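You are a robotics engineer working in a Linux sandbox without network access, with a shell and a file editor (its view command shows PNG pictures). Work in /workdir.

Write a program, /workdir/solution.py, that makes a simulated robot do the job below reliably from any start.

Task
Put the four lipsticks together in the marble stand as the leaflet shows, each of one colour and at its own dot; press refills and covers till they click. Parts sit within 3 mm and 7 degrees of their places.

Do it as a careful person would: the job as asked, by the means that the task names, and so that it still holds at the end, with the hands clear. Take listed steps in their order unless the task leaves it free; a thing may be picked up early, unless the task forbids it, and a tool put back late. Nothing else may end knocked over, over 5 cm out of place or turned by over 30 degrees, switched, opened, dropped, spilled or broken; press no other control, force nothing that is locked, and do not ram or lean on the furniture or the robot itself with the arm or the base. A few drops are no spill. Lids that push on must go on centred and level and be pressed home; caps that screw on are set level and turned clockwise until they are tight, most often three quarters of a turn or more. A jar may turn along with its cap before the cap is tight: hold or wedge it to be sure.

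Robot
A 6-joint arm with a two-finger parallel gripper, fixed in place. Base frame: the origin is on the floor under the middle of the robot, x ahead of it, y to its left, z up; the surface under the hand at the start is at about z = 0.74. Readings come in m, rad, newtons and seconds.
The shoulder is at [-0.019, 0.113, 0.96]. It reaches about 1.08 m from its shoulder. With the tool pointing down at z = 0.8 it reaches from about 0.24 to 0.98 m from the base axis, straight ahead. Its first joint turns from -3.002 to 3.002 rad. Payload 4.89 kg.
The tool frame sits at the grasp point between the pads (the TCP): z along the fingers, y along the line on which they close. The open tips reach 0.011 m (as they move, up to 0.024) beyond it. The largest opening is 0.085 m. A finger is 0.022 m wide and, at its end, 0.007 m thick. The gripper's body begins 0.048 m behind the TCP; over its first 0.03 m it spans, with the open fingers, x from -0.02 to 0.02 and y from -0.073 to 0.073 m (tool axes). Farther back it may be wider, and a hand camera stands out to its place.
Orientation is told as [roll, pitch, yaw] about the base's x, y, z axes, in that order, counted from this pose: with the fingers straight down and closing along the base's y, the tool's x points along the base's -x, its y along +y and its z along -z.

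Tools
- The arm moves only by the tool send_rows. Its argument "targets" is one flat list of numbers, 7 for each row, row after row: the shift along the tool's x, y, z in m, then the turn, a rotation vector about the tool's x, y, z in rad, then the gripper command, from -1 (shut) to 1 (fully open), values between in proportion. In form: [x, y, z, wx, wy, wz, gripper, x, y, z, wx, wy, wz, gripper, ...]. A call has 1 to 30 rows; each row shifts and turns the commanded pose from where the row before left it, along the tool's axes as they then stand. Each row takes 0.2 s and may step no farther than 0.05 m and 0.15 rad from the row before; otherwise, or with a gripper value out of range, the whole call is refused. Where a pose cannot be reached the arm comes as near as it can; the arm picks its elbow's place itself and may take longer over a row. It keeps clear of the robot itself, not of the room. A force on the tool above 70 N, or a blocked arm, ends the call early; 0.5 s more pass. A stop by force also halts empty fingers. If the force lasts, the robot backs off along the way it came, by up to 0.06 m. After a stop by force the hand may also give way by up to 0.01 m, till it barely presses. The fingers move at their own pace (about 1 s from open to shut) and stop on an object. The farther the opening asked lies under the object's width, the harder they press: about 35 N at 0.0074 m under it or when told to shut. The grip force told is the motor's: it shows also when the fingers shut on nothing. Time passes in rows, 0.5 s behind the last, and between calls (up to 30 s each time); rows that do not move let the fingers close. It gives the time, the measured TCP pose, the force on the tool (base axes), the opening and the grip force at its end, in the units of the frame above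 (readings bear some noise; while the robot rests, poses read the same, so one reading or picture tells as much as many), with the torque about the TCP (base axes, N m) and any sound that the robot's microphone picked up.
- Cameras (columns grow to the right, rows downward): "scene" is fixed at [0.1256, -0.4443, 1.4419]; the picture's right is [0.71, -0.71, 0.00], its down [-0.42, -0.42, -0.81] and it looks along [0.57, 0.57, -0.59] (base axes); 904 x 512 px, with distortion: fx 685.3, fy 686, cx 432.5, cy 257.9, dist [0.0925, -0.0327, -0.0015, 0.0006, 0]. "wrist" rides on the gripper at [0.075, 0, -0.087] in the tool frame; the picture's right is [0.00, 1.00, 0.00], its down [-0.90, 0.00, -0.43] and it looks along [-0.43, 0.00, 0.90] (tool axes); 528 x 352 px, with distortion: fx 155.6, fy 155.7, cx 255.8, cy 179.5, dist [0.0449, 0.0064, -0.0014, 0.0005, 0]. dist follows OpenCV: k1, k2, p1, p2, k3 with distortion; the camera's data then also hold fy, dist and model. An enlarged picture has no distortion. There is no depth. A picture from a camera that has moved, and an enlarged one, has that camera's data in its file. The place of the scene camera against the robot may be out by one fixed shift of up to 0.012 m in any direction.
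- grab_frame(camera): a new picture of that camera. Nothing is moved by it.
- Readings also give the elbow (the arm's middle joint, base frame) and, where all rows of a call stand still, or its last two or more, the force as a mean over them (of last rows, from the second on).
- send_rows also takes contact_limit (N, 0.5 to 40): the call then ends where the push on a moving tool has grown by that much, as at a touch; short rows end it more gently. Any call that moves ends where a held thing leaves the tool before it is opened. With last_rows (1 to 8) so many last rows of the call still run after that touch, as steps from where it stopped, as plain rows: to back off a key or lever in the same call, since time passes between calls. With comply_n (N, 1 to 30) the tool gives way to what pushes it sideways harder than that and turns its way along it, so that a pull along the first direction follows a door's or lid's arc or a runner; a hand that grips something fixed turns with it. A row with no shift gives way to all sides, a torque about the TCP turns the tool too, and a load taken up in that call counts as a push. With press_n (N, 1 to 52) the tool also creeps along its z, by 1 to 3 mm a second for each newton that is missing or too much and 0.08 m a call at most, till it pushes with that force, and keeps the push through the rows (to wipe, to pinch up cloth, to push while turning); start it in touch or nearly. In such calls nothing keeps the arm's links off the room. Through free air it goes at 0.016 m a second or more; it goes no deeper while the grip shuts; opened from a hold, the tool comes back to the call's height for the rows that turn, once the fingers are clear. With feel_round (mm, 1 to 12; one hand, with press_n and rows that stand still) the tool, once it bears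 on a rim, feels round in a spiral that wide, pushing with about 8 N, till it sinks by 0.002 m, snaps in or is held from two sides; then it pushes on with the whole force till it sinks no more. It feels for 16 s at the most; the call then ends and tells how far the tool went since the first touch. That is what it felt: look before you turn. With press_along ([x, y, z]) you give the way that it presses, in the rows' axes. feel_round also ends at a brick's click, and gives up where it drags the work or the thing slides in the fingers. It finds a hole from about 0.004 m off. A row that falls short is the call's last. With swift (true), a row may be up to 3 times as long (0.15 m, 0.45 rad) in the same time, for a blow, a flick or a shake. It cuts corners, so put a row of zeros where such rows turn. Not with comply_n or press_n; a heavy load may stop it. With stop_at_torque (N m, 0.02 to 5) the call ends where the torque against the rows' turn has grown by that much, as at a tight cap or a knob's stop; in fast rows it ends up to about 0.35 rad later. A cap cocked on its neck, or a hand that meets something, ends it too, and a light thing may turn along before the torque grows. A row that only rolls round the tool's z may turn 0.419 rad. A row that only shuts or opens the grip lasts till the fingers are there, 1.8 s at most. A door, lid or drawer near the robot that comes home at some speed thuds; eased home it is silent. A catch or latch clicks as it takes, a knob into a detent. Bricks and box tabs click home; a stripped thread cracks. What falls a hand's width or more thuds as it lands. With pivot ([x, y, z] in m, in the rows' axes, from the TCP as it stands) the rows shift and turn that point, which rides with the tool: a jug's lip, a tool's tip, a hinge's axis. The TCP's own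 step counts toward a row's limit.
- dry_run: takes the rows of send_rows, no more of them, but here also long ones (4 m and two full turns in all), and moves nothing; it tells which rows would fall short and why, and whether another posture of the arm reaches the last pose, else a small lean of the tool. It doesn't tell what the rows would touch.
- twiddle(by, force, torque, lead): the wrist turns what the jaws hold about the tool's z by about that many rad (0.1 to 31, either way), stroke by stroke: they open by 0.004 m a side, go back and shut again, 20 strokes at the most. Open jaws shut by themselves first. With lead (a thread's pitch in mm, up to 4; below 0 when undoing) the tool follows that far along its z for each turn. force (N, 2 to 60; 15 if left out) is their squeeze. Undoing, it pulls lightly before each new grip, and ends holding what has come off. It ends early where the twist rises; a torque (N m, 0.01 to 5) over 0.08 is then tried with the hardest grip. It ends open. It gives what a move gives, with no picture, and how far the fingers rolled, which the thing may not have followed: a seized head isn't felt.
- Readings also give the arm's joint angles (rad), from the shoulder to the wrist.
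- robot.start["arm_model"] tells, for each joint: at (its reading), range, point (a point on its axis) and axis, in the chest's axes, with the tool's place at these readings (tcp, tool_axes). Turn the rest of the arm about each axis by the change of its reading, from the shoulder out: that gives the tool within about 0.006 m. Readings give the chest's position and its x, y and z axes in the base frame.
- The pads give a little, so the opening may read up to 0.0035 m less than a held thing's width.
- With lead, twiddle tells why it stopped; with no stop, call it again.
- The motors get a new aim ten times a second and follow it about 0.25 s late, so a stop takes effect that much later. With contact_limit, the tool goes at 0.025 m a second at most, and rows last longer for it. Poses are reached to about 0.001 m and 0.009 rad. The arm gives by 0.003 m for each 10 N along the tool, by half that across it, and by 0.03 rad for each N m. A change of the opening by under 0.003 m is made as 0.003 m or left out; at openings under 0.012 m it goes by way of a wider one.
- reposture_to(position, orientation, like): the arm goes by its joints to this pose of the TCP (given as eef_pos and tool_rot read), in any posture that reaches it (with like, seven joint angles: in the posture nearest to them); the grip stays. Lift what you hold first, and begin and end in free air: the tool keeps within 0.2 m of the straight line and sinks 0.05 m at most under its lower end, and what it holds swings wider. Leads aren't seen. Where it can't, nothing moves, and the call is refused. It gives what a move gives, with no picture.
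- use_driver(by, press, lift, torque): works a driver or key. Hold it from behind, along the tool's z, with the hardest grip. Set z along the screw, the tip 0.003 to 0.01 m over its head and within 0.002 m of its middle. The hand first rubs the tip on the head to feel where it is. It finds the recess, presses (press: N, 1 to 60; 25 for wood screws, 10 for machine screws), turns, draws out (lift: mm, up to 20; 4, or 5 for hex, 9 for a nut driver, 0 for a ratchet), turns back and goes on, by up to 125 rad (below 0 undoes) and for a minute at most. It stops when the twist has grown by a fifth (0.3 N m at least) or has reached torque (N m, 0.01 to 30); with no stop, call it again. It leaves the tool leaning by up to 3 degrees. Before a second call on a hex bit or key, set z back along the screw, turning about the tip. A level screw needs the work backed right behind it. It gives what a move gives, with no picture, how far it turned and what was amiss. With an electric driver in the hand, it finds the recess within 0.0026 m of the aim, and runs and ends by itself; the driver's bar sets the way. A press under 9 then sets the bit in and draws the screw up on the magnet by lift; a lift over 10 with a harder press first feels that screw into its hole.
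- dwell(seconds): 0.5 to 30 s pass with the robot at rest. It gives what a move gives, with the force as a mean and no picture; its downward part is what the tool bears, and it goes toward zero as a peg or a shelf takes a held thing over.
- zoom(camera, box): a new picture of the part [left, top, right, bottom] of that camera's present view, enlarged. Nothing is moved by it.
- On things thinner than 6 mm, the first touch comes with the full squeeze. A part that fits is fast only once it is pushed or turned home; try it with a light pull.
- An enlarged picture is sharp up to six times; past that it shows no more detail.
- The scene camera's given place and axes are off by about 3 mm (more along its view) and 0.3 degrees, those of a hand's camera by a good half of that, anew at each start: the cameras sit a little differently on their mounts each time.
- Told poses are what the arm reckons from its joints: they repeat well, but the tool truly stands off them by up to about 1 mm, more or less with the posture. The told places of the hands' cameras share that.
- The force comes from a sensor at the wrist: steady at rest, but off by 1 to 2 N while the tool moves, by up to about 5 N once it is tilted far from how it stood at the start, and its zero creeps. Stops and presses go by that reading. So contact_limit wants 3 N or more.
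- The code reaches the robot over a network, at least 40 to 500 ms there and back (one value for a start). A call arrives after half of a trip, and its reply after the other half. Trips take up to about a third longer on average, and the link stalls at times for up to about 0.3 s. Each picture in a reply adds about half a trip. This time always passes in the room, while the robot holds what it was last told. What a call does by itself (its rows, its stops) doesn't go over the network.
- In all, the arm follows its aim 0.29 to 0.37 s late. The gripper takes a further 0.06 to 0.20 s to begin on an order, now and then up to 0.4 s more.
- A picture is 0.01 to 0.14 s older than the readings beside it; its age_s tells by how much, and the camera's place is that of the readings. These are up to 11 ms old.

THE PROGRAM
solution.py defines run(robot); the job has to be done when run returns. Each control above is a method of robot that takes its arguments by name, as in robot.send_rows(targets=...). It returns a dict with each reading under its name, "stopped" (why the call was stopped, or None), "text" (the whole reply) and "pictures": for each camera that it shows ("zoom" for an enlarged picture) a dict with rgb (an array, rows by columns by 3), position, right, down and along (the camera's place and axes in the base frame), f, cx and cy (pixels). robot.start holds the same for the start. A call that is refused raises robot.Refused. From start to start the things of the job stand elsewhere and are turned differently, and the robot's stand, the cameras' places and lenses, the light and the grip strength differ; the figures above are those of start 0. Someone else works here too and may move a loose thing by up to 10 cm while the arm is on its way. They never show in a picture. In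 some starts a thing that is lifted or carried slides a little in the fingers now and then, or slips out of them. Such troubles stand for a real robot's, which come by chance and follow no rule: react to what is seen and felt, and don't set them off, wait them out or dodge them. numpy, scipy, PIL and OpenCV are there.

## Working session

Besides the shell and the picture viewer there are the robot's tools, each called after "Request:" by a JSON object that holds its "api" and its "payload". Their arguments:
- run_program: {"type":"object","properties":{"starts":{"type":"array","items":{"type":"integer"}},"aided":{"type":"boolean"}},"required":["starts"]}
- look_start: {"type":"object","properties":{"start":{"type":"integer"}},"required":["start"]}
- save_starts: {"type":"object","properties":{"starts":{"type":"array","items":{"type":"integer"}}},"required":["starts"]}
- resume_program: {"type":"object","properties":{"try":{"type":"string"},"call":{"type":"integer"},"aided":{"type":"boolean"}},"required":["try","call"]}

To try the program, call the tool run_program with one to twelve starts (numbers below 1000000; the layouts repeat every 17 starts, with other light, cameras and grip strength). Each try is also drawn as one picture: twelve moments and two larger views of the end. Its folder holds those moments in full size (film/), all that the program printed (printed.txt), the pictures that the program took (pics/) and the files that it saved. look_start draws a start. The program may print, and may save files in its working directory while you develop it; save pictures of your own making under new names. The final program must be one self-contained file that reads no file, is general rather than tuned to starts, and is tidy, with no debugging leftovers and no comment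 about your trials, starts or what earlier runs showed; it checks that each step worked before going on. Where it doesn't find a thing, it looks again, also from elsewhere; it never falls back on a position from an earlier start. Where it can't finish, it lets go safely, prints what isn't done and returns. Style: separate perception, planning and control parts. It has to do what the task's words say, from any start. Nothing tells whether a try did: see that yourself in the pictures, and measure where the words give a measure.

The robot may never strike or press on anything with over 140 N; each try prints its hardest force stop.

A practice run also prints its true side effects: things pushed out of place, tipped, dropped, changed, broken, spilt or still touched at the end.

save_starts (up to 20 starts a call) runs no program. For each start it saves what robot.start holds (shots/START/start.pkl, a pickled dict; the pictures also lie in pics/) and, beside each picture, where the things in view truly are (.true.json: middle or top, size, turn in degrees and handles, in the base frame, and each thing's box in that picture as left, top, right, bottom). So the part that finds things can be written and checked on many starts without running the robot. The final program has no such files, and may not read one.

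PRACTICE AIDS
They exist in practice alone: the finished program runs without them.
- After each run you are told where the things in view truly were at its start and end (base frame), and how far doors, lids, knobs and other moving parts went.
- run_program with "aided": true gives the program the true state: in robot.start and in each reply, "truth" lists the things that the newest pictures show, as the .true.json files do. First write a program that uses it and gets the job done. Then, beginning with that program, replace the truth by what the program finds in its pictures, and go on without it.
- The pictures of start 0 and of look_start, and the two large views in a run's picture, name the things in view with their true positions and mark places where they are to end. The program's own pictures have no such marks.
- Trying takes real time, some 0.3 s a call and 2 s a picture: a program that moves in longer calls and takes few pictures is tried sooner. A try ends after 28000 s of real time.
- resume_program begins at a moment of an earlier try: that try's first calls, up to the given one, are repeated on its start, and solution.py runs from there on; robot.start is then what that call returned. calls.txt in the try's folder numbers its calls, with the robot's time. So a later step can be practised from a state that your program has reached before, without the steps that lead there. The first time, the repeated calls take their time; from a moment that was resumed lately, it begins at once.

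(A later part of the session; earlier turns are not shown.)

```bash
cd /workdir; cat src/70_task*
```

```text
# ============================================================================ task

class Job:
    """Keeps track of the parts and takes them to the stand one by one."""

    TRIES = 16

    def __init__(self, robot):
        self.hand = Hand(robot)
        self.arm = self.hand.arm
        self.room = None
        self.white = np.ones(3)
        self.holes = {}
        self.fitted = set()
        self.tries = dict.fromkeys(itertools.product(KINDS, COLOURS), 0)
        self.silent_presses = defaultdict(int)
        self.crowded = set()
        self.last_laid = None
        self.surveys = 0
        self.held = None      # in the tool's frame
        self.held_width = 0.0

    # -------------------------------------------------------------- getting about

    def in_hand(self):
        return self.held.at(self.hand.pose @ self.held.pose)

    def home(self, kind, colour):
        return self.room.stand @ frame(position=STAND_HOLES[self.holes[colour]] + UP * HOME[kind])

    def go(self, goal):
        load = self.held.corners()[::4] if self.held else np.zeros((0, 3))
        path = plan_route(self.arm, self.hand.pose, goal, self.hand.opening, self.room.solids(), load)
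        if path is None:
            raise Setback("no clear way")
        self.hand.travel(path)

    def visit(self, target, direction, distance, axes=None):
        """Take the hand camera to where it sees the target; direction and axes are in the board's frame."""
        board = self.room.board[:3, :3]
        for farther in (1, 1.3, 1.6):
            goal = plan_viewpoint(self.arm, self.hand.camera, self.hand.pose, target, board @ unit(direction),
                                  distance * farther, self.room.solids(), None if axes is None else board @ axes)
            if goal is not None:
                return self.go(goal)
        raise Setback("no place to look from")

    # -------------------------------------------------------------------- looking

    def patch(self, x, y, half_x, half_y):
        return apply(self.room.board, grid((x - half_x, x, x + half_x), (y - half_y, y, y + half_y), (0, 0.03)))

    def clues(self, views, shrink=1, masked=()):
        screens = self.room.furniture() + [self.room.parts[key].box(4 * MM) for key in masked]
        return [Clues(view, self.white, screens, shrink) for view in views]

    def find_workplace(self, farther):
        """Find the board and the stand, set the hand camera right on them and read the dots."""
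        hand = self.hand
        scene = View(hand.ask("grab_frame", camera="scene")["pictures"]["scene"])
        board, _ = find_board(scene, frame(position=(0.2, 0, DESK_HEIGHT)), 0.85, np.arange(-180, 180, 5) * DEG, 12 * MM)
        self.room = room = Room.around(find_board(scene, board, 0.03, np.arange(-5, 5.1, 1) * DEG, 4 * MM)[0])
        self.visit(apply(room.board, (-0.04, 0, 0)), -UP, 0.38 + farther, tool_axes(0, 15 * DEG))
        wide = hand.look(self.patch(0, 0, 0.15, 0.42), 1.3)
        self.room = room = Room.around(find_board(wide, room.board, 0.04 + farther, np.arange(-4, 4.1, 0.5) * DEG, 3 * MM)[0])
        views = [hand.look(self.patch(0, 0, 0.05, 0.16), 4)]
        for direction, axes in (((0, 0.4, -1), tool_axes(70 * DEG)), ((1.2, 0, -1), tool_axes(0, 45 * DEG)),
                                ((0, -0.4, -1), tool_axes(-70 * DEG))):
            self.visit(apply(room.board, UP * STAND[1, 2]), direction, 0.22 + farther, axes)
            views.append(hand.look(self.patch(0, 0, 0.05, 0.16), 3))
        board, stand, mount, share = calibrate(views, room.board, room.stand)
        LOG("calibration", board[:3, 3], mount[:3, 3] * 1e3, share)
        if share < 0.6:
            raise Setback("the board and the stand were not made out")
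        room.board, room.stand, hand.mount = board, stand, mount
        self.white = measure_white(views, board)
        self.holes = read_dots(views, stand, self.white)
        self.survey()

    def look_over(self, x, y, direction, pitch):
        """A view of a stretch of the desk, if there is a place to look from; x and y are on the board."""
        try:
            self.visit(apply(self.room.board, (x, y, 0)), direction, 0.36, tool_axes(0, pitch))
        except Setback:
            self.recover()
            return []
        low, high = np.maximum((x - 0.24, y - 0.33), DESK[0, :2]), np.minimum((x + 0.22, y + 0.33), DESK[1, :2])
        return [self.hand.look(self.patch(*(low + high) / 2, *(high - low) / 2), 3)]

    def survey(self):
        """Look over the desk for the parts that are still loose; later times also round its edges, and from other places."""
        room, views = self.room, []
        sideways = (0, 0.4, -0.4)[self.surveys % 3]
        for index, y in enumerate(np.linspace(-0.36, 0.36, 5)):
            if (index + self.surveys) % 2:
                views += self.look_over(0, y, (0, sideways, -1), 0)
            else:
                views += self.look_over(-0.04, y, (0.7, -sideways, -1), 30 * DEG)
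            if index == 2 and not self.surveys:
                leaflet = self.hand.look(self.patch(0.25, 0, 0.12, 0.25), 2)
        if self.surveys:
            for y in (0.4, 0.13, -0.13, -0.4):
                views += self.look_over(-0.28, y, (0, sideways, -1), 0)
            for y in (-0.42, 0.35):
                views += self.look_over(0.18, y, (0.4, sideways, -1), 20 * DEG)
        else:
            room.leaflet, _ = search_outline(views + [leaflet], room.leaflet, LEAFLET_OUTLINE,
                                             grid([0], np.arange(-0.15, 0.16, 0.03), [0]))
            room.basket, _ = search_outline(views, room.basket, BASKET_OUTLINE, grid(*[(-0.03, 0, 0.03)] * 2, [0]))
        self.surveys += 1
        room.parts = {key: room.parts[key] for key in self.fitted}
        clues = self.clues(views, masked=self.fitted)
        middle, half = apply(room.board, DESK.mean(axis=0)), (DESK[1, :2] - DESK[0, :2]) / 2
        for colour in COLOURS:
            for seen in find_parts(clues, room, colour, self.loose_kinds(colour), middle, half):
                room.parts[seen.part.key] = settled(room, seen.part)
        LOG("survey", len(room.parts), len(views)); KEEP(views, "survey", self)

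    def loose_kinds(self, colour):
        return [kind for kind in KINDS if (kind, colour) not in self.fitted]

    def look_closely(self, part, views):
        """Add a picture of the part to the views and find it in them; None if it is not there."""
        views.append(self.hand.look(part.box(12 * MM).corners()))
        masked = [key for key in self.fitted if norm((self.room.parts[key].middle - part.middle)[:2]) > 8 * MM]
        found = recognise(views, self.clues(views, 2, masked), self.room, part, self.loose_kinds(part.colour))
        KEEP(views[-1:] if len(views) > 2 else views, "pick", self, key=part.key, pose=(found or part).pose)
        if found:
            self.room.parts[part.key] = found
            LOG("look", part.key, DIFF(part.pose, found.pose), TRUE(found))
        return found

    def locate(self, key):
        """A close look at a part, and a search if it is not where it was.  Returns the part and the views."""
        for search in (None, self.inspect_stand, self.survey):
            if search:
                self.attempt("search", search)
            if key in self.room.parts:
                part = self.room.parts[key]
                first, second = viewing_directions(self.room, part)
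                self.visit(part.middle, first, 0.2)
                views = [self.hand.look(part.box(12 * MM).corners())]
                self.visit(part.middle, second, 0.2)
                if self.look_closely(part, views):
                    return self.room.parts[key], views
                del self.room.parts[key]
        raise Setback("it was not found")

    def inspect_stand(self):
        """See where the stand is and that all that was put in it is still in place."""
        room = self.room
        self.visit(apply(room.stand, UP * 0.05), (0.8, 0, -1), 0.23, tool_axes(0, 35 * DEG))
        view = self.hand.look(apply(room.stand, grid((-0.04, 0.035), (-0.1, 0.1), (0.03, 0.1))), 3.5)
        blockers = [solid for part in room.parts.values() for solid in part.solids()]
        stand, share = trace_stand(view, room.stand, blockers)
        LOG("inspect", DIFF(room.stand, stand), share); KEEP([view], "stand", self, pose=stand)
        if share < 0.7:
            view = self.hand.look(self.patch(0, 0, 0.12, 0.22), 2.5)
            guess, _ = find_stand(view, room.stand, 0.11, np.arange(-30, 31, 2) * DEG)
            stand, share = max((stand, share), trace_stand(view, guess, []), key=lambda fit: fit[1])
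            LOG("searched", DIFF(room.stand, stand), share); KEEP([view], "stand", self, pose=stand)
        if share < 0.4:
            raise Setback("the stand was not found")
        room.stand = stand
        room.parts.update({key: Part(*key, self.home(*key)) for key in self.fitted})
        for colour in COLOURS:
            if not self.find_perched(view, colour):
                self.check_fitted(view, colour)

    def find_perched(self, view, colour):
        """Whether a colour's next part, lost or not pressed home, rests loose on its place."""
        room = self.room
        for kind in self.loose_kinds(colour)[:1]:
            part = Part(kind, colour, self.home(kind, colour))
            elsewhere = part.key in room.parts and not overlapping(room.parts[part.key], part)
            if not elsewhere and not (self.held and self.held.key == part.key):
                seen = trace_fitted(view, part, room.solids(without=part))
                if seen:
                    room.parts[part.key] = seen
                    return True
        return False

    def check_fitted(self, view, colour):
        """A colour's topmost part counts as loose again if it does not show in its place."""
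        room = self.room
        for kind in [kind for kind in KINDS if (kind, colour) in self.fitted][-1:]:
            part = room.parts[kind, colour]
            seen = trace_fitted(view, part, room.solids(without=part))
            if seen is None or norm(seen.middle - part.middle) > 2.5 * MM:
                print(f"{colour} {kind}: it is not seen in its place")
                self.fitted.remove(part.key)
                room.parts[part.key] = seen or part

    def check_hold(self):
        if not self.hand.holds(self.held_width):
            raise Setback("it slipped out")

    def measure_held(self):
        """See how the part sits between the pads now."""
        hand = self.hand
        self.check_hold()
        if abs(self.held.axis[1]) < 0.5:
            view = hand.picture(self.in_hand().box(8 * MM).corners())
            found, share = trace_held(view, self.in_hand(), hand.pose, hand.opening)
            LOG("held", DIFF(self.in_hand().pose, found.pose), share, hand.opening, TRUE(found))
            KEEP([view], "held", self, key=found.key, pose=found.pose, expected=self.in_hand().pose)
            if share > 0.55:
                self.held = found.at(invert(hand.pose) @ found.pose)

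    # ------------------------------------------------------------------- handling

    def choose_grasp(self, part):
        """The grasp to use, if any has room, and whether the part can go straight to the stand with it."""
        direct = plan_fitting(self.arm, self.room, part, self.home(*part.key))
        if direct and direct.cost < 4:
            return direct, True
        aside = plan_setting_aside(self.arm, self.room, part, ROOMY)
        if direct and (aside is None or direct.cost < aside.cost + 2 or part.key == self.last_laid):
            return direct, True
        return aside, False

    def roll(self, part, views, stroke):
        """Roll a lying part a little way under the finger tips."""
        hand, (start, end) = self.hand, stroke
        hand.set_fingers(0)
        self.go(shifted(start, UP * RISE))
        seen = self.look_closely(part, views)
        if seen is None or norm(seen.middle - part.middle) > 2 * MM:
            raise Setback("it has moved")
        hand.move(shifted(start, UP * 12 * MM), 12 * MM)
        at_rest = hand.force
        hand.feel_towards(shifted(start, -UP * 2 * MM), 3)
        LOG("touch", DIFF(start, hand.pose), hand.force - at_rest)
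        if hand.pose[2, 3] < start[2, 3] + 3 * MM:
            hand.press_down(at_rest[2] + 5, (end - start)[:3, 3])
            LOG("rolled", DIFF(start, end), DIFF(end, hand.pose), hand.force - at_rest)
            self.room.parts[part.key] = rolled(seen, stroke)
        hand.move(shifted(hand.pose, UP * RISE), 8 * MM)

    def make_room(self, part, views):
        """Get a hemmed-in part out into the open, or else take its nearest loose neighbour away."""
        pinch, stroke = plan_freeing(self.arm, self.room, part)
        if stroke:
            return self.roll(part, views, stroke)
        if pinch is None:
            gaps = {key: distance_to(other.solids(), part.spine()).min() for key, other in self.room.parts.items()
                    if key != part.key and key not in self.fitted}
            if gaps and min(gaps.values()) < 0.04:
                part, views = self.locate(min(gaps, key=gaps.get))
                pinch = self.choose_grasp(part)[0] or plan_setting_aside(self.arm, self.room, part, TIGHT)
        if pinch is None:
            raise Setback("there is no room for the fingers")
        self.pick(part, views, pinch)
        self.lay_aside()

    def pick(self, part, views, grasp):
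        """Take a last look from over the part, and take it up."""
        hand = self.hand
        self.room.grasps_tried[part.key].append(grasp.pose)
        hand.set_fingers(grasp.opening)
        self.go(grasp.raised(RISE))
        seen = self.look_closely(part, views)
        if seen is None:
            raise Setback("it has moved")
        grasp = carried_over(self.arm, self.room, grasp, part, seen)
        if grasp is None:
            raise Setback("it has shifted")
        LOG("grasp", GRIP(grasp, seen))
        hand.move(grasp.raised(25 * MM))
        hand.feel_towards(grasp.raised(12 * MM))
        left = hand.feel_towards(grasp.raised(-0.5 * MM))
        LOG("down", DIFF(grasp.pose, hand.pose), hand.force)
        if left > 3.5 * MM:
            raise Setback("the fingers met something")
        hand.set_fingers(0)
        LOG("shut", hand.opening, hand.force)
        if not hand.holds(grasp.width):
            raise Setback("the fingers missed it")
        seen = between_pads(seen, hand.pose)
        self.held, self.held_width = seen.at(invert(hand.pose) @ seen.pose), grasp.width
        del self.room.parts[part.key]
        hand.move(shifted(hand.pose, way_in(hand.pose) * RISE), 8 * MM)

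    def plan_letting_go(self, targets, near=None):
        return plan_release(self.arm, targets, invert(self.held.pose), self.held_width, self.room.solids(), near)

    def let_go(self, pose):
        """Open the fingers and rise clear of the part, which is left at the pose."""
        self.room.parts[self.held.key], self.held = self.held.at(pose), None
        self.hand.set_fingers(self.held_width + 6 * MM)
        self.hand.move(shifted(self.hand.pose, way_in(self.hand.pose) * RISE), 15 * MM)

    def lay_aside(self):
        """Lay the held part down on the free desk."""
        hand = self.hand
        places = spare_places(self.arm, self.room, self.in_hand())
        release = self.plan_letting_go(places)
        if release is None:
            release = plain_release(hand.pose, self.in_hand(), self.held_width, places[0])
        self.go(release.raised(RISE))
        place = release.pose @ self.held.pose
        self.measure_held()
        release = (self.plan_letting_go([place], hand.pose)
                   or plain_release(hand.pose, self.in_hand(), self.held_width, places[0]))
        self.go(release.raised(20 * MM))
        hand.feel_towards(release.raised(-1.5 * MM), 4)
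        LOG("laid", DIFF(release.pose, hand.pose), hand.force)
        self.crowded.discard(self.held.key)
        self.last_laid = self.held.key
        self.let_go(self.in_hand().pose)

    def sight_hole(self):
        """The held part's place, as the camera sees the stand from here; None if it is not in sight."""
        room, hole = self.room, STAND_HOLES[self.holes[self.held.colour]]
        view = self.hand.look(apply(room.stand, hole + grid((-0.04, 0.024), (-0.035, 0.035), [0])), 3)
        blockers = [solid for part in (*room.parts.values(), self.in_hand()) for solid in part.solids()]
        spread = np.array([MM, MM, 0.5 * MM, 1e-3, 1e-3, 2e-3])
        stand, share = fit_outline([view], room.stand, lambda eye: STAND_OUTLINE, (2, 1.2, 0.8, 0.5), spread, blockers)
        LOG("stand", DIFF(room.stand, stand), share); KEEP([view], "stand", self, pose=stand)
        return stand @ invert(room.stand) @ self.home(*self.held.key) if share > 0.45 else None

    def slide_in(self, seat, spiral):
        """Lower the held part onto its seat, feeling for the way in at the rim; returns whether it got there."""
        hand, kind = self.hand, self.held.kind

        def height():
            return hand.pose[2, 3] - seat[2, 3]

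        at_rest = hand.force
        for search in ({}, {"feel_round": spiral}, None):
            self.check_hold()
            hand.feel_towards(shifted(hand.pose, -UP * (height() + MM)))
            LOG("slide", height() * 1e3, (hand.pose - seat)[:2, 3] * 1e3, hand.force - at_rest)
            if height() < 6 * MM or height() > RIM[kind] + 4 * MM or search is None:
                break
            hand.press_down(at_rest[2] + 9, **search)
            LOG("press", search, height() * 1e3, (hand.pose - seat)[:2, 3] * 1e3, hand.force - at_rest)
        return height() < 6 * MM

    def press_home(self, at_rest):
        """Push until the part snaps in, taking a new hold if the pads slide; returns whether it snapped."""
        hand, start = self.hand, self.hand.pose
        for _ in range(3):
            for _ in range(14):
                push = (hand.force - at_rest)[2]
                if hand.snapped or push > 40 or hand.pose[2, 3] < start[2, 3] - 5.5 * MM:
                    break
                hand.shift(-UP * np.clip((15 - push) * hand.GIVE, 1.3 * MM, 3.5 * MM))
                LOG("push", (hand.pose - start)[2, 3] * 1e3, hand.force - at_rest, hand.snapped)
            hand.ease(at_rest)
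            if hand.snapped:
                break
            hand.set_fingers(self.held_width + 6 * MM)
            hand.shift(UP * (start[2, 3] - hand.pose[2, 3]))
            hand.set_fingers(0)
        return hand.snapped

    def fit(self):
        """Put the held part in its place; returns False if it is still in the hand."""
        hand, key = self.hand, self.held.key
        clear = CLEAR[self.held.kind]
        for attempt in range(4):
            release = self.plan_letting_go([self.home(*key)], hand.pose if attempt else None)
            if release is None:
                return False
            self.go(shifted(release.pose, UP * (clear + 18 * MM)))
            self.measure_held()
            home = self.sight_hole()
            if home is None and attempt == 0:
                self.inspect_stand()
                continue
            release = self.plan_letting_go([self.home(*key) if home is None else home], hand.pose)
            if release is None:
                return False
            if norm(turn_vector(hand.pose[:3, :3].T @ release.pose[:3, :3])) > 8 * DEG:
                continue
            for _ in range(2):
                hand.move(shifted(release.pose, UP * (clear + 4 * MM)), 8 * MM)
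            LOG("over", DIFF(shifted(release.pose, UP * (clear + 4 * MM)), hand.pose), TRUE(self.in_hand()))
            at_rest, hand.snapped = hand.force, False
            if self.slide_in(release.pose, 4 + attempt):
                done = self.held.kind == "case" or self.press_home(at_rest)
                hand.ease(at_rest)
                self.silent_presses[key] = 0 if done else self.silent_presses[key] + 1
                if done or self.silent_presses[key] >= 3:
                    self.fitted.add(key)
                self.let_go(self.home(*key))
                return True
            hand.move(shifted(hand.pose, UP * (release.pose[2, 3] + clear + 18 * MM - hand.pose[2, 3])), 8 * MM)
        return False

    def recover(self):
        """After a setback: see whether the hand is empty, and rise clear."""
        hand = self.hand
        if self.held:
            hand.follow([hand.pose], settle=3)
            if not hand.holds(self.held_width):
                self.held = None
        if not self.held and hand.aim == 0:
            hand.set_fingers(hand.opening + 6 * MM)
        rise = np.clip(self.room.board[2, 3] + 0.12 - hand.pose[2, 3], 0, RISE)
        hand.follow(straight(hand.pose, shifted(hand.pose, way_in(hand.pose) * rise), 12 * MM))

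    # --------------------------------------------------------------- the whole job

    def attempt(self, name, step, *arguments):
        """Take a step; after a setback, say so and get clear.  Returns whether the step went through."""
        try:
            step(*arguments)
            return True
        except (Setback, ValueError, cv2.error) as setback:      # the last two: a picture that shows too little
            print(f"{name}: {setback}")
            LOG("SETBACK", name, setback, "" if isinstance(setback, Setback) else traceback.format_exc())
        with contextlib.suppress(Setback):
            self.recover()
        return False

    def next_part(self):
        """One of the parts whose turn it is; those that are hemmed in or have often failed come last."""
        waiting = [(self.loose_kinds(colour)[0], colour) for colour in COLOURS if self.loose_kinds(colour)]
        waiting = [key for key in waiting if self.tries[key] < self.TRIES]
        return min(waiting, key=lambda key: (KINDS.index(key[0]), self.tries[key] // 4, key in self.crowded), default=None)

    def advance(self, key):
        """Bring a part nearer to its place: fit it, lay it down handier, or make room round it."""
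        self.tries[key] += 1
        LOG("==", key, self.tries[key])
        if self.held:
            self.lay_aside()
        part, views = self.locate(key)
        grasp, direct = self.choose_grasp(part)
        if grasp:
            self.pick(part, views, grasp)
            if direct and self.fit():
                self.inspect_stand()
            else:
                self.lay_aside()
        elif key in self.crowded:
            self.make_room(part, views)
        else:
            self.crowded.add(key)

    def set_down_here(self):
        """The last resort with a part in the hand: lower it until it rests, and let go."""
        self.hand.feel_towards(shifted(self.hand.pose, UP * (self.room.board[2, 3] - self.hand.pose[2, 3])))
        self.let_go(self.in_hand().pose)

    def work(self):
        if not any(self.attempt("work place", self.find_workplace, farther) for farther in (0, 0.03, 0.06)):
            return
        while key := self.next_part():
            self.attempt(f"{key[1]} {key[0]}", self.advance, key)
        for step in (self.lay_aside, self.set_down_here):
            if self.held:
                self.attempt("letting go", step)


def run(robot):
    job = Job(robot)
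    job.work()
    for kind, colour in job.tries:
        if (kind, colour) not in job.fitted:
            print(f"Not done: the {colour} {kind} is not in its place.")
        elif job.silent_presses[kind, colour]:
            print(f"Not sure: the {colour} {kind} was pressed as far as it goes, but no click was heard.")
```

```bash
cd /workdir; cat src/40_arm* src/60_hand*
```

```text
# ======================================================================== planning

class Kinematics:
    """Forward and inverse kinematics, for many poses at once."""

    def __init__(self, shoulder):
        self.shoulder = np.asarray(shoulder, float)
        self.column = Cylinder(frame(position=shoulder), -1, 0.07, 0.08)

    def links(self, joints):
        """Elbow, first and second wrist points, and the tool's pose."""
        pan, lift, elbow, pitch, swing, spin = (q[..., None] for q in np.moveaxis(joints, -1, 0))
        out, side = heading(pan[..., 0]), heading(pan[..., 0] + np.pi / 2)
        knee = self.shoulder + UPPER_ARM * (np.sin(lift) * out + np.cos(lift) * UP)
        first = knee + FOREARM * (np.sin(lift + elbow) * out + np.cos(lift + elbow) * UP)
        link = np.cos(pitch - lift - elbow) * out + np.sin(pitch - lift - elbow) * UP
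        z = np.cos(swing) * side + np.sin(swing) * np.cross(side, link)
        x = -np.cos(spin) * link - np.sin(spin) * np.cross(z, link)
        second = first + WRIST_OFFSET * side
        tool = frame(np.stack([x, np.cross(z, x), z], axis=-1), second + WRIST_LINK * link + HAND_LENGTH * z)
        return knee, first, second, tool

    def forward(self, joints):
        return self.links(joints)[3]

    def inverse(self, poses):
        """Joint angles, and whether they reach the pose within their ranges."""
        x, z = poses[..., :3, 0], poses[..., :3, 2]
        wrist = poses[..., :3, 3] - HAND_LENGTH * z - self.shoulder
        radius = np.maximum(norm(wrist[..., :2]), WRIST_OFFSET)
        pan = np.arctan2(wrist[..., 1], wrist[..., 0]) - np.arcsin(WRIST_OFFSET / radius)
        out, side = heading(pan), heading(pan + np.pi / 2)
        link = unit(np.cross(z, side))
        far, high = dot(wrist - WRIST_LINK * link, out), (wrist - WRIST_LINK * link)[..., 2]
        bend = (far ** 2 + high ** 2 - UPPER_ARM ** 2 - FOREARM ** 2) / (2 * UPPER_ARM * FOREARM)
        elbow = np.arccos(np.clip(bend, -1, 1))
        lift = np.arctan2(far, high) - np.arctan2(FOREARM * np.sin(elbow), UPPER_ARM + FOREARM * np.cos(elbow))
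        joints = np.stack([pan, lift, elbow, np.arctan2(link[..., 2], dot(link, out)) + lift + elbow,
                           np.arccos(np.clip(dot(z, side), -1, 1)),
                           np.arctan2(-dot(x, np.cross(z, link)), -dot(x, link))], axis=-1)
        return joints, np.all((joints > JOINT_LOW) & (joints < JOINT_HIGH), axis=-1) & (radius > 0.25)

    def clearance(self, poses, opening, solids):
        """Room round the arm and the hand behind its fingers, at each pose; negative where out of reach."""
        joints, reached = self.inverse(poses)
        knee, first, second, _ = self.links(joints)
        centres, radii = hand_balls(opening)
        hand = apply_each(poses, centres)
        link = unit(poses[:, :3, 3] - HAND_LENGTH * poses[:, :3, 2] - second)
        forearm = np.stack([knee + (first - knee) * k for k in np.linspace(0, 1.02, 9)], axis=1)
        wrist = np.stack([first + (second - first) * k for k in (-0.2, 0.5, 1)]
                         + [second + link * k for k in (-0.03, 0.05)], axis=1)
        room = np.minimum((distance_to(solids, hand) - radii).min(axis=1),
                          distance_to(solids, np.hstack([forearm, wrist])).min(axis=1) - 0.065)
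        own = np.minimum(norm(hand[:, :, None] - forearm[:, None]).min(axis=2) - 0.055, self.column.distance(hand))
        own = (own - radii).min(axis=1)
        return np.where(reached & (own > 3 * MM), room, -1.0)


LONG_STRIDE = 45 * MM
CARRYING_STRIDE = 16 * MM      # slow, so that a part that slips out does not roll far


def finger_points(opening, step=5 * MM):
    return np.vstack([surface_points(low, high, step) for low, high in finger_blocks(opening)])


def stepped(curve, stride):
    """Poses along curve(0..1), close enough together to be rows."""
    count = 1
    while True:
        poses = curve(np.linspace(0, 1, count + 1))
        steps = invert(poses[:-1]) @ poses[1:]
        excess = max(norm(steps[:, :3, 3]).max() / stride, norm(turn_vector(steps[:, :3, :3])).max() / 0.14)
        if excess <= 1 or count > 300:
            return poses[1:]
        count = max(count + 1, int(count * excess))


def straight(start, goal, stride):
    spin, shift = turn_vector(start[:3, :3].T @ goal[:3, :3]), goal[:3, 3] - start[:3, 3]
    return stepped(lambda t: frame(start[:3, :3] @ turn(t[:, None] * spin), start[:3, 3] + t[:, None] * shift), stride)


def plan_route(arm, start, goal, opening, solids, load=np.zeros((0, 3))):
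    """A clear path between two poses in free air, or None.  `load` are points of a held part."""
    points = np.vstack([finger_points(opening, 12 * MM), load])
    pace = CARRYING_STRIDE if len(load) else LONG_STRIDE

    def room_along(path):
        return np.minimum(arm.clearance(path, opening, solids), distance_to(solids, apply_each(path, points)).min(axis=1))

    def swing(a, b, stride):
        first, last = arm.inverse(a)[0], arm.inverse(b)[0]
        return stepped(lambda t: arm.forward(first + t[:, None] * (last - first)), stride)

    def raised(pose, rise, draw, straighten):
        inward = unit((arm.shoulder - pose[:3, 3]) * (1, 1, 0))
        rotation = turn_onto(pose[:3, 2], -UP) if straighten else np.eye(3)
        return frame(rotation @ pose[:3, :3], pose[:3, 3] + UP * rise + inward * draw)

    ends = room_along(np.array([start, goal]))
    detours = [(0, 0, False), (0.03, 0, False), (0.03, 0.04, False), (0.07, 0.02, False), (0.06, 0.10, False),
               (0.13, 0.05, False), (0.12, 0.18, False), (0.07, 0.04, True), (0.13, 0.14, True), (0.22, 0.15, True)]
    for margin in (20 * MM, 8 * MM):
        for leave, arrive in sorted(itertools.product(detours, detours), key=lambda pair: np.sum(pair @ np.array([1, 1, 0.1]))):
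            stops = [start, raised(start, *leave), raised(goal, *arrive), goal]
            if not arm.inverse(np.array(stops[1:]))[1].all():
                continue
            fine = np.vstack([swing(a, b, 0.02) for a, b in zip(stops, stops[1:])])
            needed = np.minimum(margin, np.minimum(ends[0] - MM + 0.2 * norm(fine[:, :3, 3] - start[:3, 3]),
                                                   ends[1] - MM + 0.2 * norm(fine[:, :3, 3] - goal[:3, 3])))
            if np.all(room_along(fine) >= needed):
                return np.vstack([swing(a, b, pace) for a, b in zip(stops, stops[1:])])
    return None


def tool_axes(yaw, pitch=0.0, roll=0.0):
    """Fingers down, the camera behind them; a positive pitch swings the fingers forward."""
    yaw, pitch, roll = np.broadcast_arrays(yaw, pitch, roll)
    angles = np.stack([yaw, -pitch, roll], axis=-1)
    return Rotation.from_euler("ZYX", angles).as_matrix() @ TOOL_DOWN


def plan_viewpoint(arm, camera, start, target, direction, distance, solids, axes=None):
    """A tool pose from which the hand camera sees `target` from about `direction`, past the fingers."""
    bearing = np.arctan2(*(target - arm.shoulder)[1::-1])
    yaw, pitch, roll = grid(np.arange(-90, 91, 15), np.arange(-20, 51, 10), (-20, 0, 20)).T * DEG
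    rotations = tool_axes(bearing + yaw, pitch, roll)
    sights = unit(unit(direction) + grid(*[np.linspace(-0.9, 0.9, 13)] * 2, [0]))
    local = np.einsum("sj,rjk->rsk", sights, rotations @ camera[:3, :3])
    above, aside = np.arctan2(-local[..., 1], local[..., 2]), np.arctan2(local[..., 0], local[..., 2])
    rotation, sight = np.nonzero((above > 8 * DEG) & (above < 30 * DEG) & (np.abs(aside) < 22 * DEG))
    poses = frame(rotations[rotation], target - distance * sights[sight] - rotations[rotation] @ camera[:3, 3])
    joints, reached = arm.inverse(poses)
    cost = (4 * angle_between(sights[sight], direction) + np.abs(above[rotation, sight] - 20 * DEG)
            + 0.5 * np.abs(aside[rotation, sight]) + 0.5 * np.abs(roll[rotation]))
    if axes is None:
        cost += 0.3 * np.abs(yaw[rotation]) + 0.1 * norm(joints - arm.inverse(start)[0])
    else:
        cost += 2 * norm(turn_vector(axes.T @ rotations))[rotation]
    order = [k for k in np.argsort(cost) if reached[k] and joints[k, 2] > 0.4]
    tips = finger_points(FULL_OPENING, 20 * MM)
    for first in range(0, len(order), 100):
        batch = poses[order[first:first + 100]]
        room = np.minimum(arm.clearance(batch, FULL_OPENING, solids), distance_to(solids, apply_each(batch, tips)).min(axis=1))
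        if (room > 25 * MM).any():
            return batch[np.argmax(room > 25 * MM)]
    return None


def viewing_directions(room, part):
    """Two directions, well apart and in the board's frame, in which little stands between a camera and the part."""
    directions = unit(grid((0.1, 0.35, 0.6), (-0.6, -0.3, 0, 0.3, 0.6), [-1]))
    sights = (directions @ room.board[:3, :3].T)[:, None] * np.arange(10, 200, 8)[:, None] * MM
    blocked = distance_to(room.solids(without=part), part.spine()[:, None, None] - sights).min(axis=2) < 5 * MM
    hidden = blocked.mean(axis=0)
    apart = angle_between(directions[:, None], directions)
    costs = 3 * (hidden[:, None] + hidden) + np.abs(apart - 45 * DEG) + directions[:, None, 2] + directions[:, 2]
    return directions[list(np.unravel_index(costs.argmin(), costs.shape))]


# ========================================================================= control

class Setback(Exception):
    """A step did not go as planned; the task looks again and has another go."""


class Hand:
    """Moves the tool, works the fingers and takes pictures."""

    GIVE = 0.28 * MM       # how far the arm yields to a newton

    def __init__(self, robot):
        self.robot = robot
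        self.arm = Kinematics(np.add(robot.start["chest position"], robot.start["arm_model"]["point"][0]))
        self.snapped = False
        self.note(robot.start)
        self.aim = self.opening
        self.lens = View(robot.start["pictures"]["wrist"])
        self.told_camera = invert(self.pose) @ self.lens.told
        self.mount = np.eye(4)

    @property
    def camera(self):
        """The hand camera's pose in the tool frame."""
        return self.told_camera @ self.mount

    def ask(self, control, **arguments):
        try:
            return getattr(self.robot, control)(**arguments)
        except self.robot.Refused as refusal:
            raise Setback(f"{control} was refused: {refusal}") from refusal

    def note(self, reply):
        self.pose = frame(Rotation.from_euler("xyz", reply["tool_rot"]).as_matrix() @ TOOL_DOWN, reply["eef_pos"])
        self.opening = reply["gripper_width"]
        self.force = np.array(reply["wrist_force"])
        self.snapped |= any(sound in str(reply.get("heard")) for sound in ("snap", "click"))

    def holds(self, width):
        return abs(self.opening - width) < 3.6 * MM

    def follow(self, path, settle=2, **options):
        """Send the poses as rows; returns why the arm stopped early, or None."""
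        poses = np.array([self.pose, *path] + [path[-1]] * settle)
        steps = invert(poses[:-1]) @ poses[1:]
        command = np.full(len(steps), np.clip(2 * self.aim / FULL_OPENING - 1, -1, 1))
        rows = np.column_stack([steps[:, :3, 3], turn_vector(steps[:, :3, :3]), command])
        for first in range(0, len(rows), 30):
            reply = self.ask("send_rows", targets=rows[first:first + 30].ravel().tolist(), **options)
            self.note(reply)
            if "left the tool" in str(reply["stopped"]):
                raise Setback("it slipped out")
            if reply["stopped"]:
                return reply["stopped"]
        return None

    def travel(self, path):
        """Follow a path through free air, where any stop is a setback."""
        stopped = self.follow(path)
        if stopped:
            raise Setback(stopped)
        if norm((self.pose - path[-1])[:3, 3]) > 10 * MM or norm((self.pose - path[-1])[:3, :3]).max() > 0.1:
            raise Setback("the arm fell short")

    def move(self, goal, stride=0.02):
        self.travel(straight(self.pose, goal, stride))

    def feel_towards(self, goal, force=5):
        """Move slowly until the goal or a touch; returns the way that is left."""
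        self.follow(straight(self.pose, goal, 3 * MM), contact_limit=force)
        return norm((goal - self.pose)[:3, 3])

    def shift(self, by):
        self.follow(straight(self.pose, shifted(self.pose, by), 5 * MM))

    def press_down(self, force, stroke=(0, 0, 0), **options):
        """Bear down with a force, standing still or making a stroke."""
        path, down = straight(self.pose, shifted(self.pose, stroke), 2.5 * MM), self.pose[:3, :3].T @ -UP
        self.follow(path, settle=4, press_n=float(np.clip(force, 2, 30)), press_along=down.tolist(), **options)

    def ease(self, at_rest):
        """Give way until the tool hardly pushes on anything."""
        for _ in range(4):
            if norm(self.force - at_rest) > 3:
                self.shift((self.force - at_rest) * self.GIVE * (0.5, 0.5, 1))

    def set_fingers(self, opening):
        """Small changes go by way of a wider opening, as the gripper cannot make them."""
        if self.aim > 0 and 0.3 * MM < abs(opening - self.opening) < 3.3 * MM:
            self.set_fingers(max(opening, self.opening) + 4 * MM)
        self.aim = opening
        self.follow([self.pose], settle=0)

    def picture(self, points, zoom=6.0):
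        """The hand camera's view of the points, pieced together from as many enlarged pictures as it takes."""
        self.lens.pose = self.pose @ self.camera
        pixels = np.clip(self.lens.project(points), 0, self.lens.size)
        low, high = pixels.min(axis=0), pixels.max(axis=0)
        half = self.lens.size / zoom / 2
        counts = np.maximum(np.ceil((high - low - 0.2 * half) / (1.8 * half)), 1).astype(int)
        middles = (low + high) / 2 + (grid(*map(range, counts)) - (counts - 1) / 2) * 1.8 * half
        tiles = []
        for middle in np.clip(middles, half, self.lens.size - half):
            box = np.round(np.concatenate([middle - half, middle + half])).astype(int).tolist()
            tiles.append(self.ask("zoom", camera="wrist", box=box)["pictures"]["zoom"])
        self.pose = camera_pose(tiles[0]) @ invert(self.told_camera)
        return View(mosaic(tiles), self.mount)

    def look(self, points, zoom=6.0):
        """A picture in which the hand's own parts are marked as such."""
        return self.picture(points, zoom).hide(hand_boxes(self.pose, self.opening))
```

```bash
cd /workdir; cat src/50_grasp*; cat dev.py; cat my/v12.py
```

```text
@dataclass
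class Grips:
    """Tool poses in a part's frame, how poor a hold each is, and the width between the pads."""
    poses: np.ndarray
    costs: np.ndarray
    width: float


@dataclass
class Grasp:
    """A place for the tool, and the opening with which the fingers come or go there."""
    pose: np.ndarray
    width: float
    opening: float
    cost: float

    def raised(self, rise):
        return shifted(self.pose, way_in(self.pose) * rise)


@dataclass
class Fineness:
    """How closely a search for grasps goes to the limits."""
    spin: float
    gaps: tuple
    room: float


ROOMY = Fineness(10 * DEG, (5 * MM, 2.2 * MM), 0.9 * MM)
TIGHT = Fineness(4 * DEG, (3 * MM, 1.3 * MM), 0.2 * MM)
LETTING_GO = Fineness(15 * DEG, (3 * MM,), 0.3 * MM)
RISE = 45 * MM


def side_grips(kind, depths, leans, lowest=-np.inf, band=None, least_contact=7 * MM):
    """Grips across a part's axis.

    The finger tips reach `depths` past the axis and stay above the height `lowest`;
    with a lean of zero the fingers point down the axis.
    """
    shape = SHAPES[kind]
    low, high, radius = (*shape.grip, shape.radius) if band is None else band
    lean, flip, depth, height = grid(np.array(leans) * DEG, (1, -1), np.array(depths) * MM, np.arange(-4, 50, 3) * MM).T
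    along = np.column_stack([np.sin(lean), 0 * lean, -np.cos(lean)])
    across = np.column_stack([np.cos(lean), 0 * lean, np.sin(lean)])
    tip = np.column_stack([depth - PAD_HALF_WIDTH * np.abs(np.cos(lean)), 0 * lean, height])
    stations = np.arange(0, shape.length, 0.5 * MM)
    offsets = stations[:, None] * UP - tip[:, None]
    behind = -dot(offsets, along[:, None]) + np.maximum(2 * MM - depth, 0)[:, None]
    covered = (np.abs(dot(offsets, across[:, None])) < PAD_HALF_WIDTH) & (behind > 0) & (behind < PAD_LENGTH)
    touching = covered & (stations >= low) & (stations <= high)
    contact = touching.sum(axis=1) * 0.5 * MM
    off_middle = np.abs(touching @ stations / np.maximum(touching.sum(axis=1), 1) - shape.length / 2)
    costs = 3 * np.maximum(1 - contact / (17 * MM), 0) + 3 * np.maximum(1 - depth / (8 * MM), 0) + off_middle / (40 * MM)
    usable = (contact > least_contact) & (height - PAD_HALF_WIDTH * np.sin(lean) > lowest)
    poses = axis_frame(along, tip - along * tip_reach(2 * radius), -flip[:, None] * across)
    wider = [Cylinder(np.eye(4), *body) for body in shape.bodies if body[2] > radius]
    usable &= distance_to(wider, apply_each(poses, finger_points(2 * radius))).min(axis=1) > MM
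    return Grips(poses[usable], costs[usable], 2 * radius)


def end_grips(kind):
    """Grips on a part's two ends."""
    shape = SHAPES[kind]
    flip, depth = grid((1, -1), (2 * MM, 6 * MM)).T
    middle = UP * shape.length / 2 + X_AXIS * (depth - tip_reach(shape.length))[:, None]
    poses = axis_frame(np.tile(X_AXIS, (len(flip), 1)), middle, flip[:, None] * Y_AXIS)
    return Grips(poses, 2.5 - depth / (6 * MM), shape.length)


def spun(pose, grips, step):
    """Every grip at every turn round the part's axis: (grips, turns, 4, 4)."""
    square = axis_frame(pose[:3, 2], pose[:3, 3], UP + 1e-3 * X_AXIS)
    return square @ frame(turn(UP * np.arange(0, 2 * np.pi - 1e-6, step)[:, None])) @ grips[:, None]


def posture_costs(arm, poses):
    """Cheap costs of tool poses; infinite where the arm cannot take them."""
    costs = np.full(poses.shape[:-2], np.inf)
    downward = poses[..., 2, 2] < -0.22
    joints, reached = arm.inverse(poses[downward])
    costs[downward] = np.where(reached, np.maximum(0.6 - joints[:, 2], 0) * 2 + np.maximum(np.abs(joints[:, 5]) - 2.5, 0)
                               + np.maximum(np.abs(joints[:, 4] - np.pi / 2) - 0.7, 0)
                               + 2 * np.abs(poses[downward][:, 2, 1]), np.inf)
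    return costs


def way_in(poses):
    """The direction, as near to straight up as the fingers' plane allows, from which the hand comes."""
    return unit(UP - poses[..., :3, 1] * poses[..., 2:3, 1])


def crowding(arm, poses, width, gap, solids, least_room):
    """Costs of the lack of room round each pose and the way in to it; infinite where something is hit."""
    opening, way = width + 2 * gap, way_in(poses)
    nearby = solids_near(solids, poses[0, :3, 3], 0.16)
    points = np.vstack([finger_points(opening), finger_points(width, 12 * MM)])
    costs = np.full(len(poses), np.inf)
    fingers = distance_to(nearby, apply_each(poses, points)).min(axis=1)
    clear = fingers > least_room
    if clear.any():
        poses, way = poses[clear], way[clear]
        fingers = np.min([fingers[clear] + 1.5 * MM]
                         + [distance_to(nearby, apply_each(shifted(poses, way * back), points)).min(axis=1)
                            for back in np.array([4, 12, 24, 40]) * MM], axis=0)
        body = np.min([arm.clearance(shifted(poses, way * back), opening, solids) for back in (0, RISE)], axis=0)
        penalty = 2.5 * np.maximum(1 - fingers / (4.5 * MM), 0) + 2 * np.maximum(1 - body / (14 * MM), 0)
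        costs[clear] = np.where((fingers > least_room) & (body > 2 * MM), penalty, np.inf)
    return costs


def cheapest_grasps(arm, poses, costs, width, solids, fineness):
    """Yields (index, Grasp) for the poses that have room, cheapest first."""
    order = np.argsort(costs)[:np.isfinite(costs).sum()]
    gaps, waiting = fineness.gaps, []
    if len(order):
        corners = apply_each(poses[order], finger_points(width + 2 * gaps[-1], 1))
        order = order[distance_to(solids_near(solids, corners[0, 0], 0.16), corners).min(axis=1) > fineness.room]
    for first in range(0, len(order), 60):
        batch = order[first:first + 60]
        totals = costs[batch] + [crowding(arm, poses[batch], width, gap, solids, fineness.room) + (gaps[0] - gap) / (5 * MM)
                                 for gap in gaps]
        waiting += [(total, index, gaps[k]) for total, index, k in zip(totals.min(axis=0), batch, totals.argmin(axis=0))
                    if np.isfinite(total)]
        waiting.sort(reverse=True)
        while waiting and (first + 60 >= len(order) or waiting[-1][0] <= costs[order[first + 60]]):
            total, index, gap = waiting.pop()
            yield index, Grasp(poses[index], width, width + 2 * gap, total)


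def plan_release(arm, targets, grip, width, solids, near=None):
    """The best way to hold a part at one of the target poses with a given grip, or None."""
    best = None
    for target in targets:
        poses = spun(target, grip[None], LETTING_GO.spin)[0]
        costs = posture_costs(arm, poses)
        if near is not None:
            poses = np.vstack([poses, [axis_frame(target[:3, 2], target[:3, 3], (near @ invert(grip))[:3, 0]) @ grip]])
            costs = posture_costs(arm, poses) + norm(turn_vector(near[:3, :3].T @ poses[:, :3, :3]))
        if best is None or costs.min() < best.cost:
            _, grasp = next(cheapest_grasps(arm, poses, costs, width, solids, LETTING_GO), (None, None))
            best = min(filter(None, (best, grasp)), key=lambda option: option.cost, default=None)
    return best


def plan_transfer(arm, room, part, grips, targets, fineness):
    """The cheapest grasp with which a part can be taken to one of the targets, or None."""
    poses, solids = spun(part.pose, grips.poses, fineness.spin), room.solids(without=part)
    ends = np.min([posture_costs(arm, spun(target, grips.poses, 30 * DEG)).min(axis=1) for target in targets], axis=0)
    totals = posture_costs(arm, poses) + (grips.costs + ends)[:, None]
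    for tried in room.grasps_tried[part.key]:
        totals += 1.5 * ((norm((poses - tried)[..., :3, 3]) < 15 * MM) & (norm((poses - tried)[..., :3, :3]).max(axis=-1) < 0.3))
    best, releases = None, {}
    for index, grasp in cheapest_grasps(arm, poses.reshape(-1, 4, 4), totals.ravel(), grips.width, solids, fineness):
        if (best and grasp.cost >= best.cost) or len(releases) > 25:
            break
        grip = index // poses.shape[1]
        if grip not in releases:
            releases[grip] = plan_release(arm, targets, grips.poses[grip], grips.width, solids)
        if releases[grip]:
            grasp.cost += releases[grip].cost - ends[grip]
            best = min(filter(None, (best, grasp)), key=lambda option: option.cost)
    return best


def plan_fitting(arm, room, part, home):
    """A grasp that takes a part straight to its place in the stand."""
    shape = part.shape
    lowest = max(-HOME[part.kind], shape.grip[0]) + 2.5 * MM
    grips = side_grips(part.kind, (3, 5, shape.radius / MM - 1.4, 11, 16), range(0, 76, 15), lowest)
    grips.costs += np.abs(np.arccos(-grips.poses[:, 2, 2]) - 35 * DEG) + 0.5 * (grips.poses[:, 2, 0] > 0.01)
    return plan_transfer(arm, room, part, grips, [home], ROOMY)


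def spare_places(arm, room, part):
    """Poses on the free desk in front of the board in which a part is easy to take for fitting."""
    spots = apply(room.board, grid((-0.18, -0.22, -0.26), np.arange(-0.3, 0.31, 0.05), [part.shape.radius]))
    others = [other.middle for other in room.parts.values() if other.key != part.key]
    space = np.minimum(norm(spots[:, None] - np.reshape(others, (-1, 3))).min(axis=1, initial=1), 0.11)
    reach = norm((spots - arm.shoulder)[:, :2])
    spot = spots[np.argmin(-20 * space + 2 * np.abs(reach - 0.58) + 0.7 * norm(spots - part.middle))]
    bearing = np.arctan2(*(spot - arm.shoulder)[1::-1])
    return [axis_frame(axis, spot - axis * part.shape.length / 2)
            for axis in heading(bearing + np.array([100, -100, 135, -135]) * DEG)]


def plan_setting_aside(arm, room, part, fineness):
    """A grasp to lay a part on the free desk, from where it can be taken with a better one."""
    shape, leans = part.shape, range(0, 151, 15)
    depths = (3, 5, shape.radius / MM - 1.4, 11) if fineness is ROOMY else (-1.2, 0, 1, 2, 3.5, 5)
    contact = 7 * MM if fineness is ROOMY else 3 * MM
    choices = [side_grips(part.kind, depths, leans, least_contact=contact),
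               side_grips(part.kind, depths, leans, band=shape.bodies[0], least_contact=contact)
               if part.kind == "refill" else end_grips(part.kind)]
    places, plans = spare_places(arm, room, part), []
    for grips in choices:
        grips.costs += 0.5 * np.abs(grips.poses[:, 2, 2])
        plans.append(plan_transfer(arm, room, part, grips, places, fineness))
    return min(filter(None, plans), key=lambda plan: plan.cost, default=None)


def open_side(arm, room, part, drop):
    """The level direction in which a lying part is best rolled, and how far it can go with no more than a given drop."""
    solids = room.solids(without=part)
    ways, steps = unit(np.cross(UP, part.axis)) * [[1], [-1]], np.arange(0, 50, 2) * MM
    spines = part.spine() + (steps[:, None, None] * ways)[:, :, None]
    gaps, floors = distance_to(solids, spines).min(axis=2), room.floor(spines)[..., 2:-2].max(axis=2)
    free = (gaps > np.minimum(gaps[0], part.shape.radius) - 1.5 * MM) & (floors > floors[0] - drop)
    runs = np.cumprod(free, axis=0).sum(axis=0) * 2 * MM
    headroom = distance_to(solids, part.middle + (UP + ways) * part.shape.radius)
    side = np.argmax(runs + headroom + 5 * MM * ways @ unit(arm.shoulder - part.middle))
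    return ways[side], runs[side] - 5 * MM


def plan_rolling(arm, room, part, drop=MM):
    """A stroke of the shut finger tips over a lying part that rolls it into the open: start and end, or None."""
    solids = room.solids(without=part)
    way, run = open_side(arm, room, part, drop)
    if abs(part.axis[2]) > 0.35 or run < 3 * MM:
        return None
    lean, tilt, lead, flip = grid(np.arange(-30, 31, 5) * DEG, np.arange(-30, 31, 15) * DEG,
                                  np.arange(-4, 9, 3) * MM, (1, -1)).T[..., None]
    inward = unit(np.cross(way, part.axis))
    inward, forward = (-inward * np.sign(inward[2]) * np.cos(angle) - way * np.sin(angle) for angle in (lean, lean - np.pi / 2))
    contact = axis_frame(inward, apply(part.pose, UP * part.shape.grip.mean()) - inward * part.shape.radius, flip * forward)
    tips = -flip * lead * X_AXIS - np.sign(tilt) * PAD_THICKNESS * Y_AXIS - tip_reach(0) * UP
    travel = np.minimum(lead + 8 * MM, run)
    starts = contact @ frame(turn(tilt * X_AXIS)) @ frame(position=tips)
    ends = shifted(starts, (way + forward) * travel)
    costs = (3 * np.abs(lean) + 2 * np.abs(tilt) - travel / (3 * MM))[:, 0]
    for poses in (starts, ends):
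        costs += posture_costs(arm, poses) + crowding(arm, poses, 0, 0, solids, MM)
    return (starts[costs.argmin()], ends[costs.argmin()]) if np.isfinite(costs.min()) else None


def rolled(part, stroke):
    """Where a stroke leaves a part: it goes half as far as the fingers."""
    return part.at(shifted(part.pose, (stroke[1] - stroke[0])[:3, 3] * (0.5, 0.5, 0)))


def plan_freeing(arm, room, part):
    """For a hemmed-in part: a narrow pinch, and a rolling stroke if that leads to a better hold.  Either may be None.

    A part that rolls off a step may go far, so that is the last choice.
    """
    pinch, stroke = plan_setting_aside(arm, room, part, TIGHT), plan_rolling(arm, room, part)
    if pinch is None:
        return None, stroke or plan_rolling(arm, room, part, 15 * MM)
    later = stroke and plan_setting_aside(arm, room, rolled(part, stroke), TIGHT)
    return pinch, stroke if later and later.cost < pinch.cost - 1 else None


def carried_over(arm, room, grasp, part, seen):
    """The same grasp on a part that has been measured anew, or None if it no longer has room."""
    rotation = turn_onto(part.axis, seen.axis)
    pose = frame(rotation, seen.middle - rotation @ part.middle) @ grasp.pose
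    gap = (grasp.opening - grasp.width) / 2
    cost = crowding(arm, pose[None], grasp.width, gap, room.solids(without=seen), -0.4 * MM)[0]
    moved = norm(seen.middle - part.middle) + 0.05 * angle_between(part.axis, seen.axis)
    return Grasp(pose, grasp.width, grasp.opening, grasp.cost) if np.isfinite(cost) and moved < 8 * MM else None


def plain_release(tool, part, width, place):
    """Where the tool, turned as it is, sets a held part down on the desk at a place."""
    lowest = min(part.corners()[:, 2].min(), apply(tool, finger_points(width + 6 * MM))[:, 2].min())
    shift = (*(place[:3, 3] - part.middle)[:2], place[2, 3] - part.shape.radius - lowest)
    return Grasp(shifted(tool, shift), width, width + 6 * MM, 0)
import pickle, numpy as np, cv2, glob
def load(run): return pickle.load(open(glob.glob(f'/workdir/runs/{run:03d}_*/log.pkl')[0],'rb'))
def sheet(ims,cols,out,w=None):
    if w: ims=[cv2.resize(i,(w,int(i.shape[0]*w/i.shape[1])),interpolation=cv2.INTER_AREA if w<i.shape[1] else cv2.INTER_CUBIC) for i in ims]
    H=max(i.shape[0] for i in ims); W=max(i.shape[1] for i in ims)
    ims=[np.pad(i,((0,H-i.shape[0]),(0,W-i.shape[1]),(0,0))) for i in ims]
    while len(ims)%cols: ims.append(np.zeros_like(ims[0]))
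    cv2.imwrite(out,np.vstack([np.hstack(ims[i:i+cols]) for i in range(0,len(ims),cols)])[...,::-1])
import json,sys,time
def source(*names):
    return ''.join(open(f).read() for f in sorted(glob.glob('/workdir/src/*.py')) if not names or f.split('/')[-1][:2] in names)
def survey(start,G):
    L=pickle.load(open([f for f in sorted(glob.glob(f'/workdir/runs/*_start{start}/log.pkl')) if f.split('/')[3][:3] in('008','009')][-1],'rb'))
    for v in L['views']: v['view']=G['View'](G['mosaic'](v['tiles']),L['mount'],v['tool'])
    L['survey']=[v['view'] for v in L['views'] if v['tag']=='survey']
    t=json.load(open(f'/workdir/shots/{start%17}/pics/000_scene.true.json'))
    L['truth']=[x for x in t['things'] if x['name'].split()[-1] in('case','refill','cover')]; L['things']=t['things']
    return L
def layout(s,G):
    r=pickle.load(open('/workdir/my/boards.pkl','rb'))[s]
    room=G['Room'](r['board'],r['stand'],r['leaflet'],r['basket'],{k:G['Part'](*k,p) for k,p in r['parts'].items()})
    return room,G['Kinematics'](np.add(r['chest'],r['p0']))
def overlay(G,d,pose=None,scale=1):
    v=G['View'](d['pic']); pose=d['pose'] if pose is None else pose
    o=G['STAND_OUTLINE'] if d['tag']=='stand' else G['SHAPES'][d['key'][0]].outline(G['apply'](G['invert'](pose),v.pose[:3,3]))
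    P=G['apply'](pose,o[0]); px=v.project(P); lo=np.maximum(px.min(0)-25,0).astype(int); hi=(px.max(0)+25).astype(int)
    im=cv2.resize(np.uint8(v.rgb)[lo[1]:hi[1],lo[0]:hi[0]],None,fx=scale,fy=scale,interpolation=cv2.INTER_CUBIC)
    for p,s in zip((px-lo+.5)*scale-.5,v.sees(P)): cv2.circle(im,tuple(int(round(x*16)) for x in p),16,(0,255,0) if s else (0,0,255),-1,cv2.LINE_AA,4)
    return im

def loadrun(name):
    L=pickle.load(open(f'/workdir/runs/{name}/log.pkl','rb'))
    for d in L['views']:
        p=d['pic']; p['rgb']=cv2.imdecode(p['rgb'],1); h,w=p['rgb'].shape[:2]
        p['covered']=np.unpackbits(p['covered'])[:h*w].reshape(h,w)>0
    return L
def room_of(G,d):
    r=d['room']; return G['Room'](r['board'],r['stand'],r['leaflet'],r['basket'],{k:G['Part'](*k,p) for k,p in r['parts'].items()})
def draw(G,d,poses,scale=1,pad=25):
    v=G['View'](d['pic']); im=None
    for pose,col in zip(poses,((0,255,0),(255,0,255),(0,200,255))):
        o=G['STAND_OUTLINE'] if d['tag']=='stand' else G['SHAPES'][d['key'][0]].outline(G['apply'](G['invert'](pose),v.pose[:3,3]))
        px=v.project(G['apply'](pose,o[0]))
        if im is None:
            lo=np.maximum(px.min(0)-pad,0).astype(int); hi=(px.max(0)+pad).astype(int)
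            im=cv2.resize(np.uint8(v.rgb)[lo[1]:hi[1],lo[0]:hi[0]],None,fx=scale,fy=scale,interpolation=cv2.INTER_CUBIC)
        for p in (px-lo+.5)*scale-.5: cv2.circle(im,tuple(int(round(x*16)) for x in p),18,col,-1,cv2.LINE_AA,4)
    return im
from dev import *
exec(source('00','10','20','30'))
ims=[]
for r in ('024_start210','023_start104','023_start109'):
    L=loadrun(r); sv=[d for d in L['views'] if d['tag']=='survey']
    d0=[d for d in L['views'] if d['tag']=='pick'][0]; room=room_of(globals(),d0)
    # first survey's pictures from the pics folder
    tiles={}
    for j in sorted(glob.glob(f'runs/{r}/pics/0[0-6]*_zoom.json')):
        m=json.load(open(j)); m['rgb']=cv2.imread(j[:-4]+'png')[...,::-1]
        tiles.setdefault((tuple(np.round(m['position'],3)),round(m['f']/100)),[]).append(m)
    V=[View(mosaic(t)) for t in tiles.values()][5:11]
    plane=room.board@frame(position=X_AXIS*(invert(room.board)@room.leaflet)[0,3])@LEAFLET_SHEET@frame(np.array([[0,0,1],[0,-1,0],[1,0,0]]))
    print(r,[(v.rgb.shape[:2],round(v.focal)) for v in V])
    for v in V:
        rgb,c=top_down(v,plane,np.arange(0.34,-0.04,-0.004),np.arange(-0.4,0.4,0.004)); ims.append(np.uint8(rgb))
sheet(ims,6,'my/o.png')
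```

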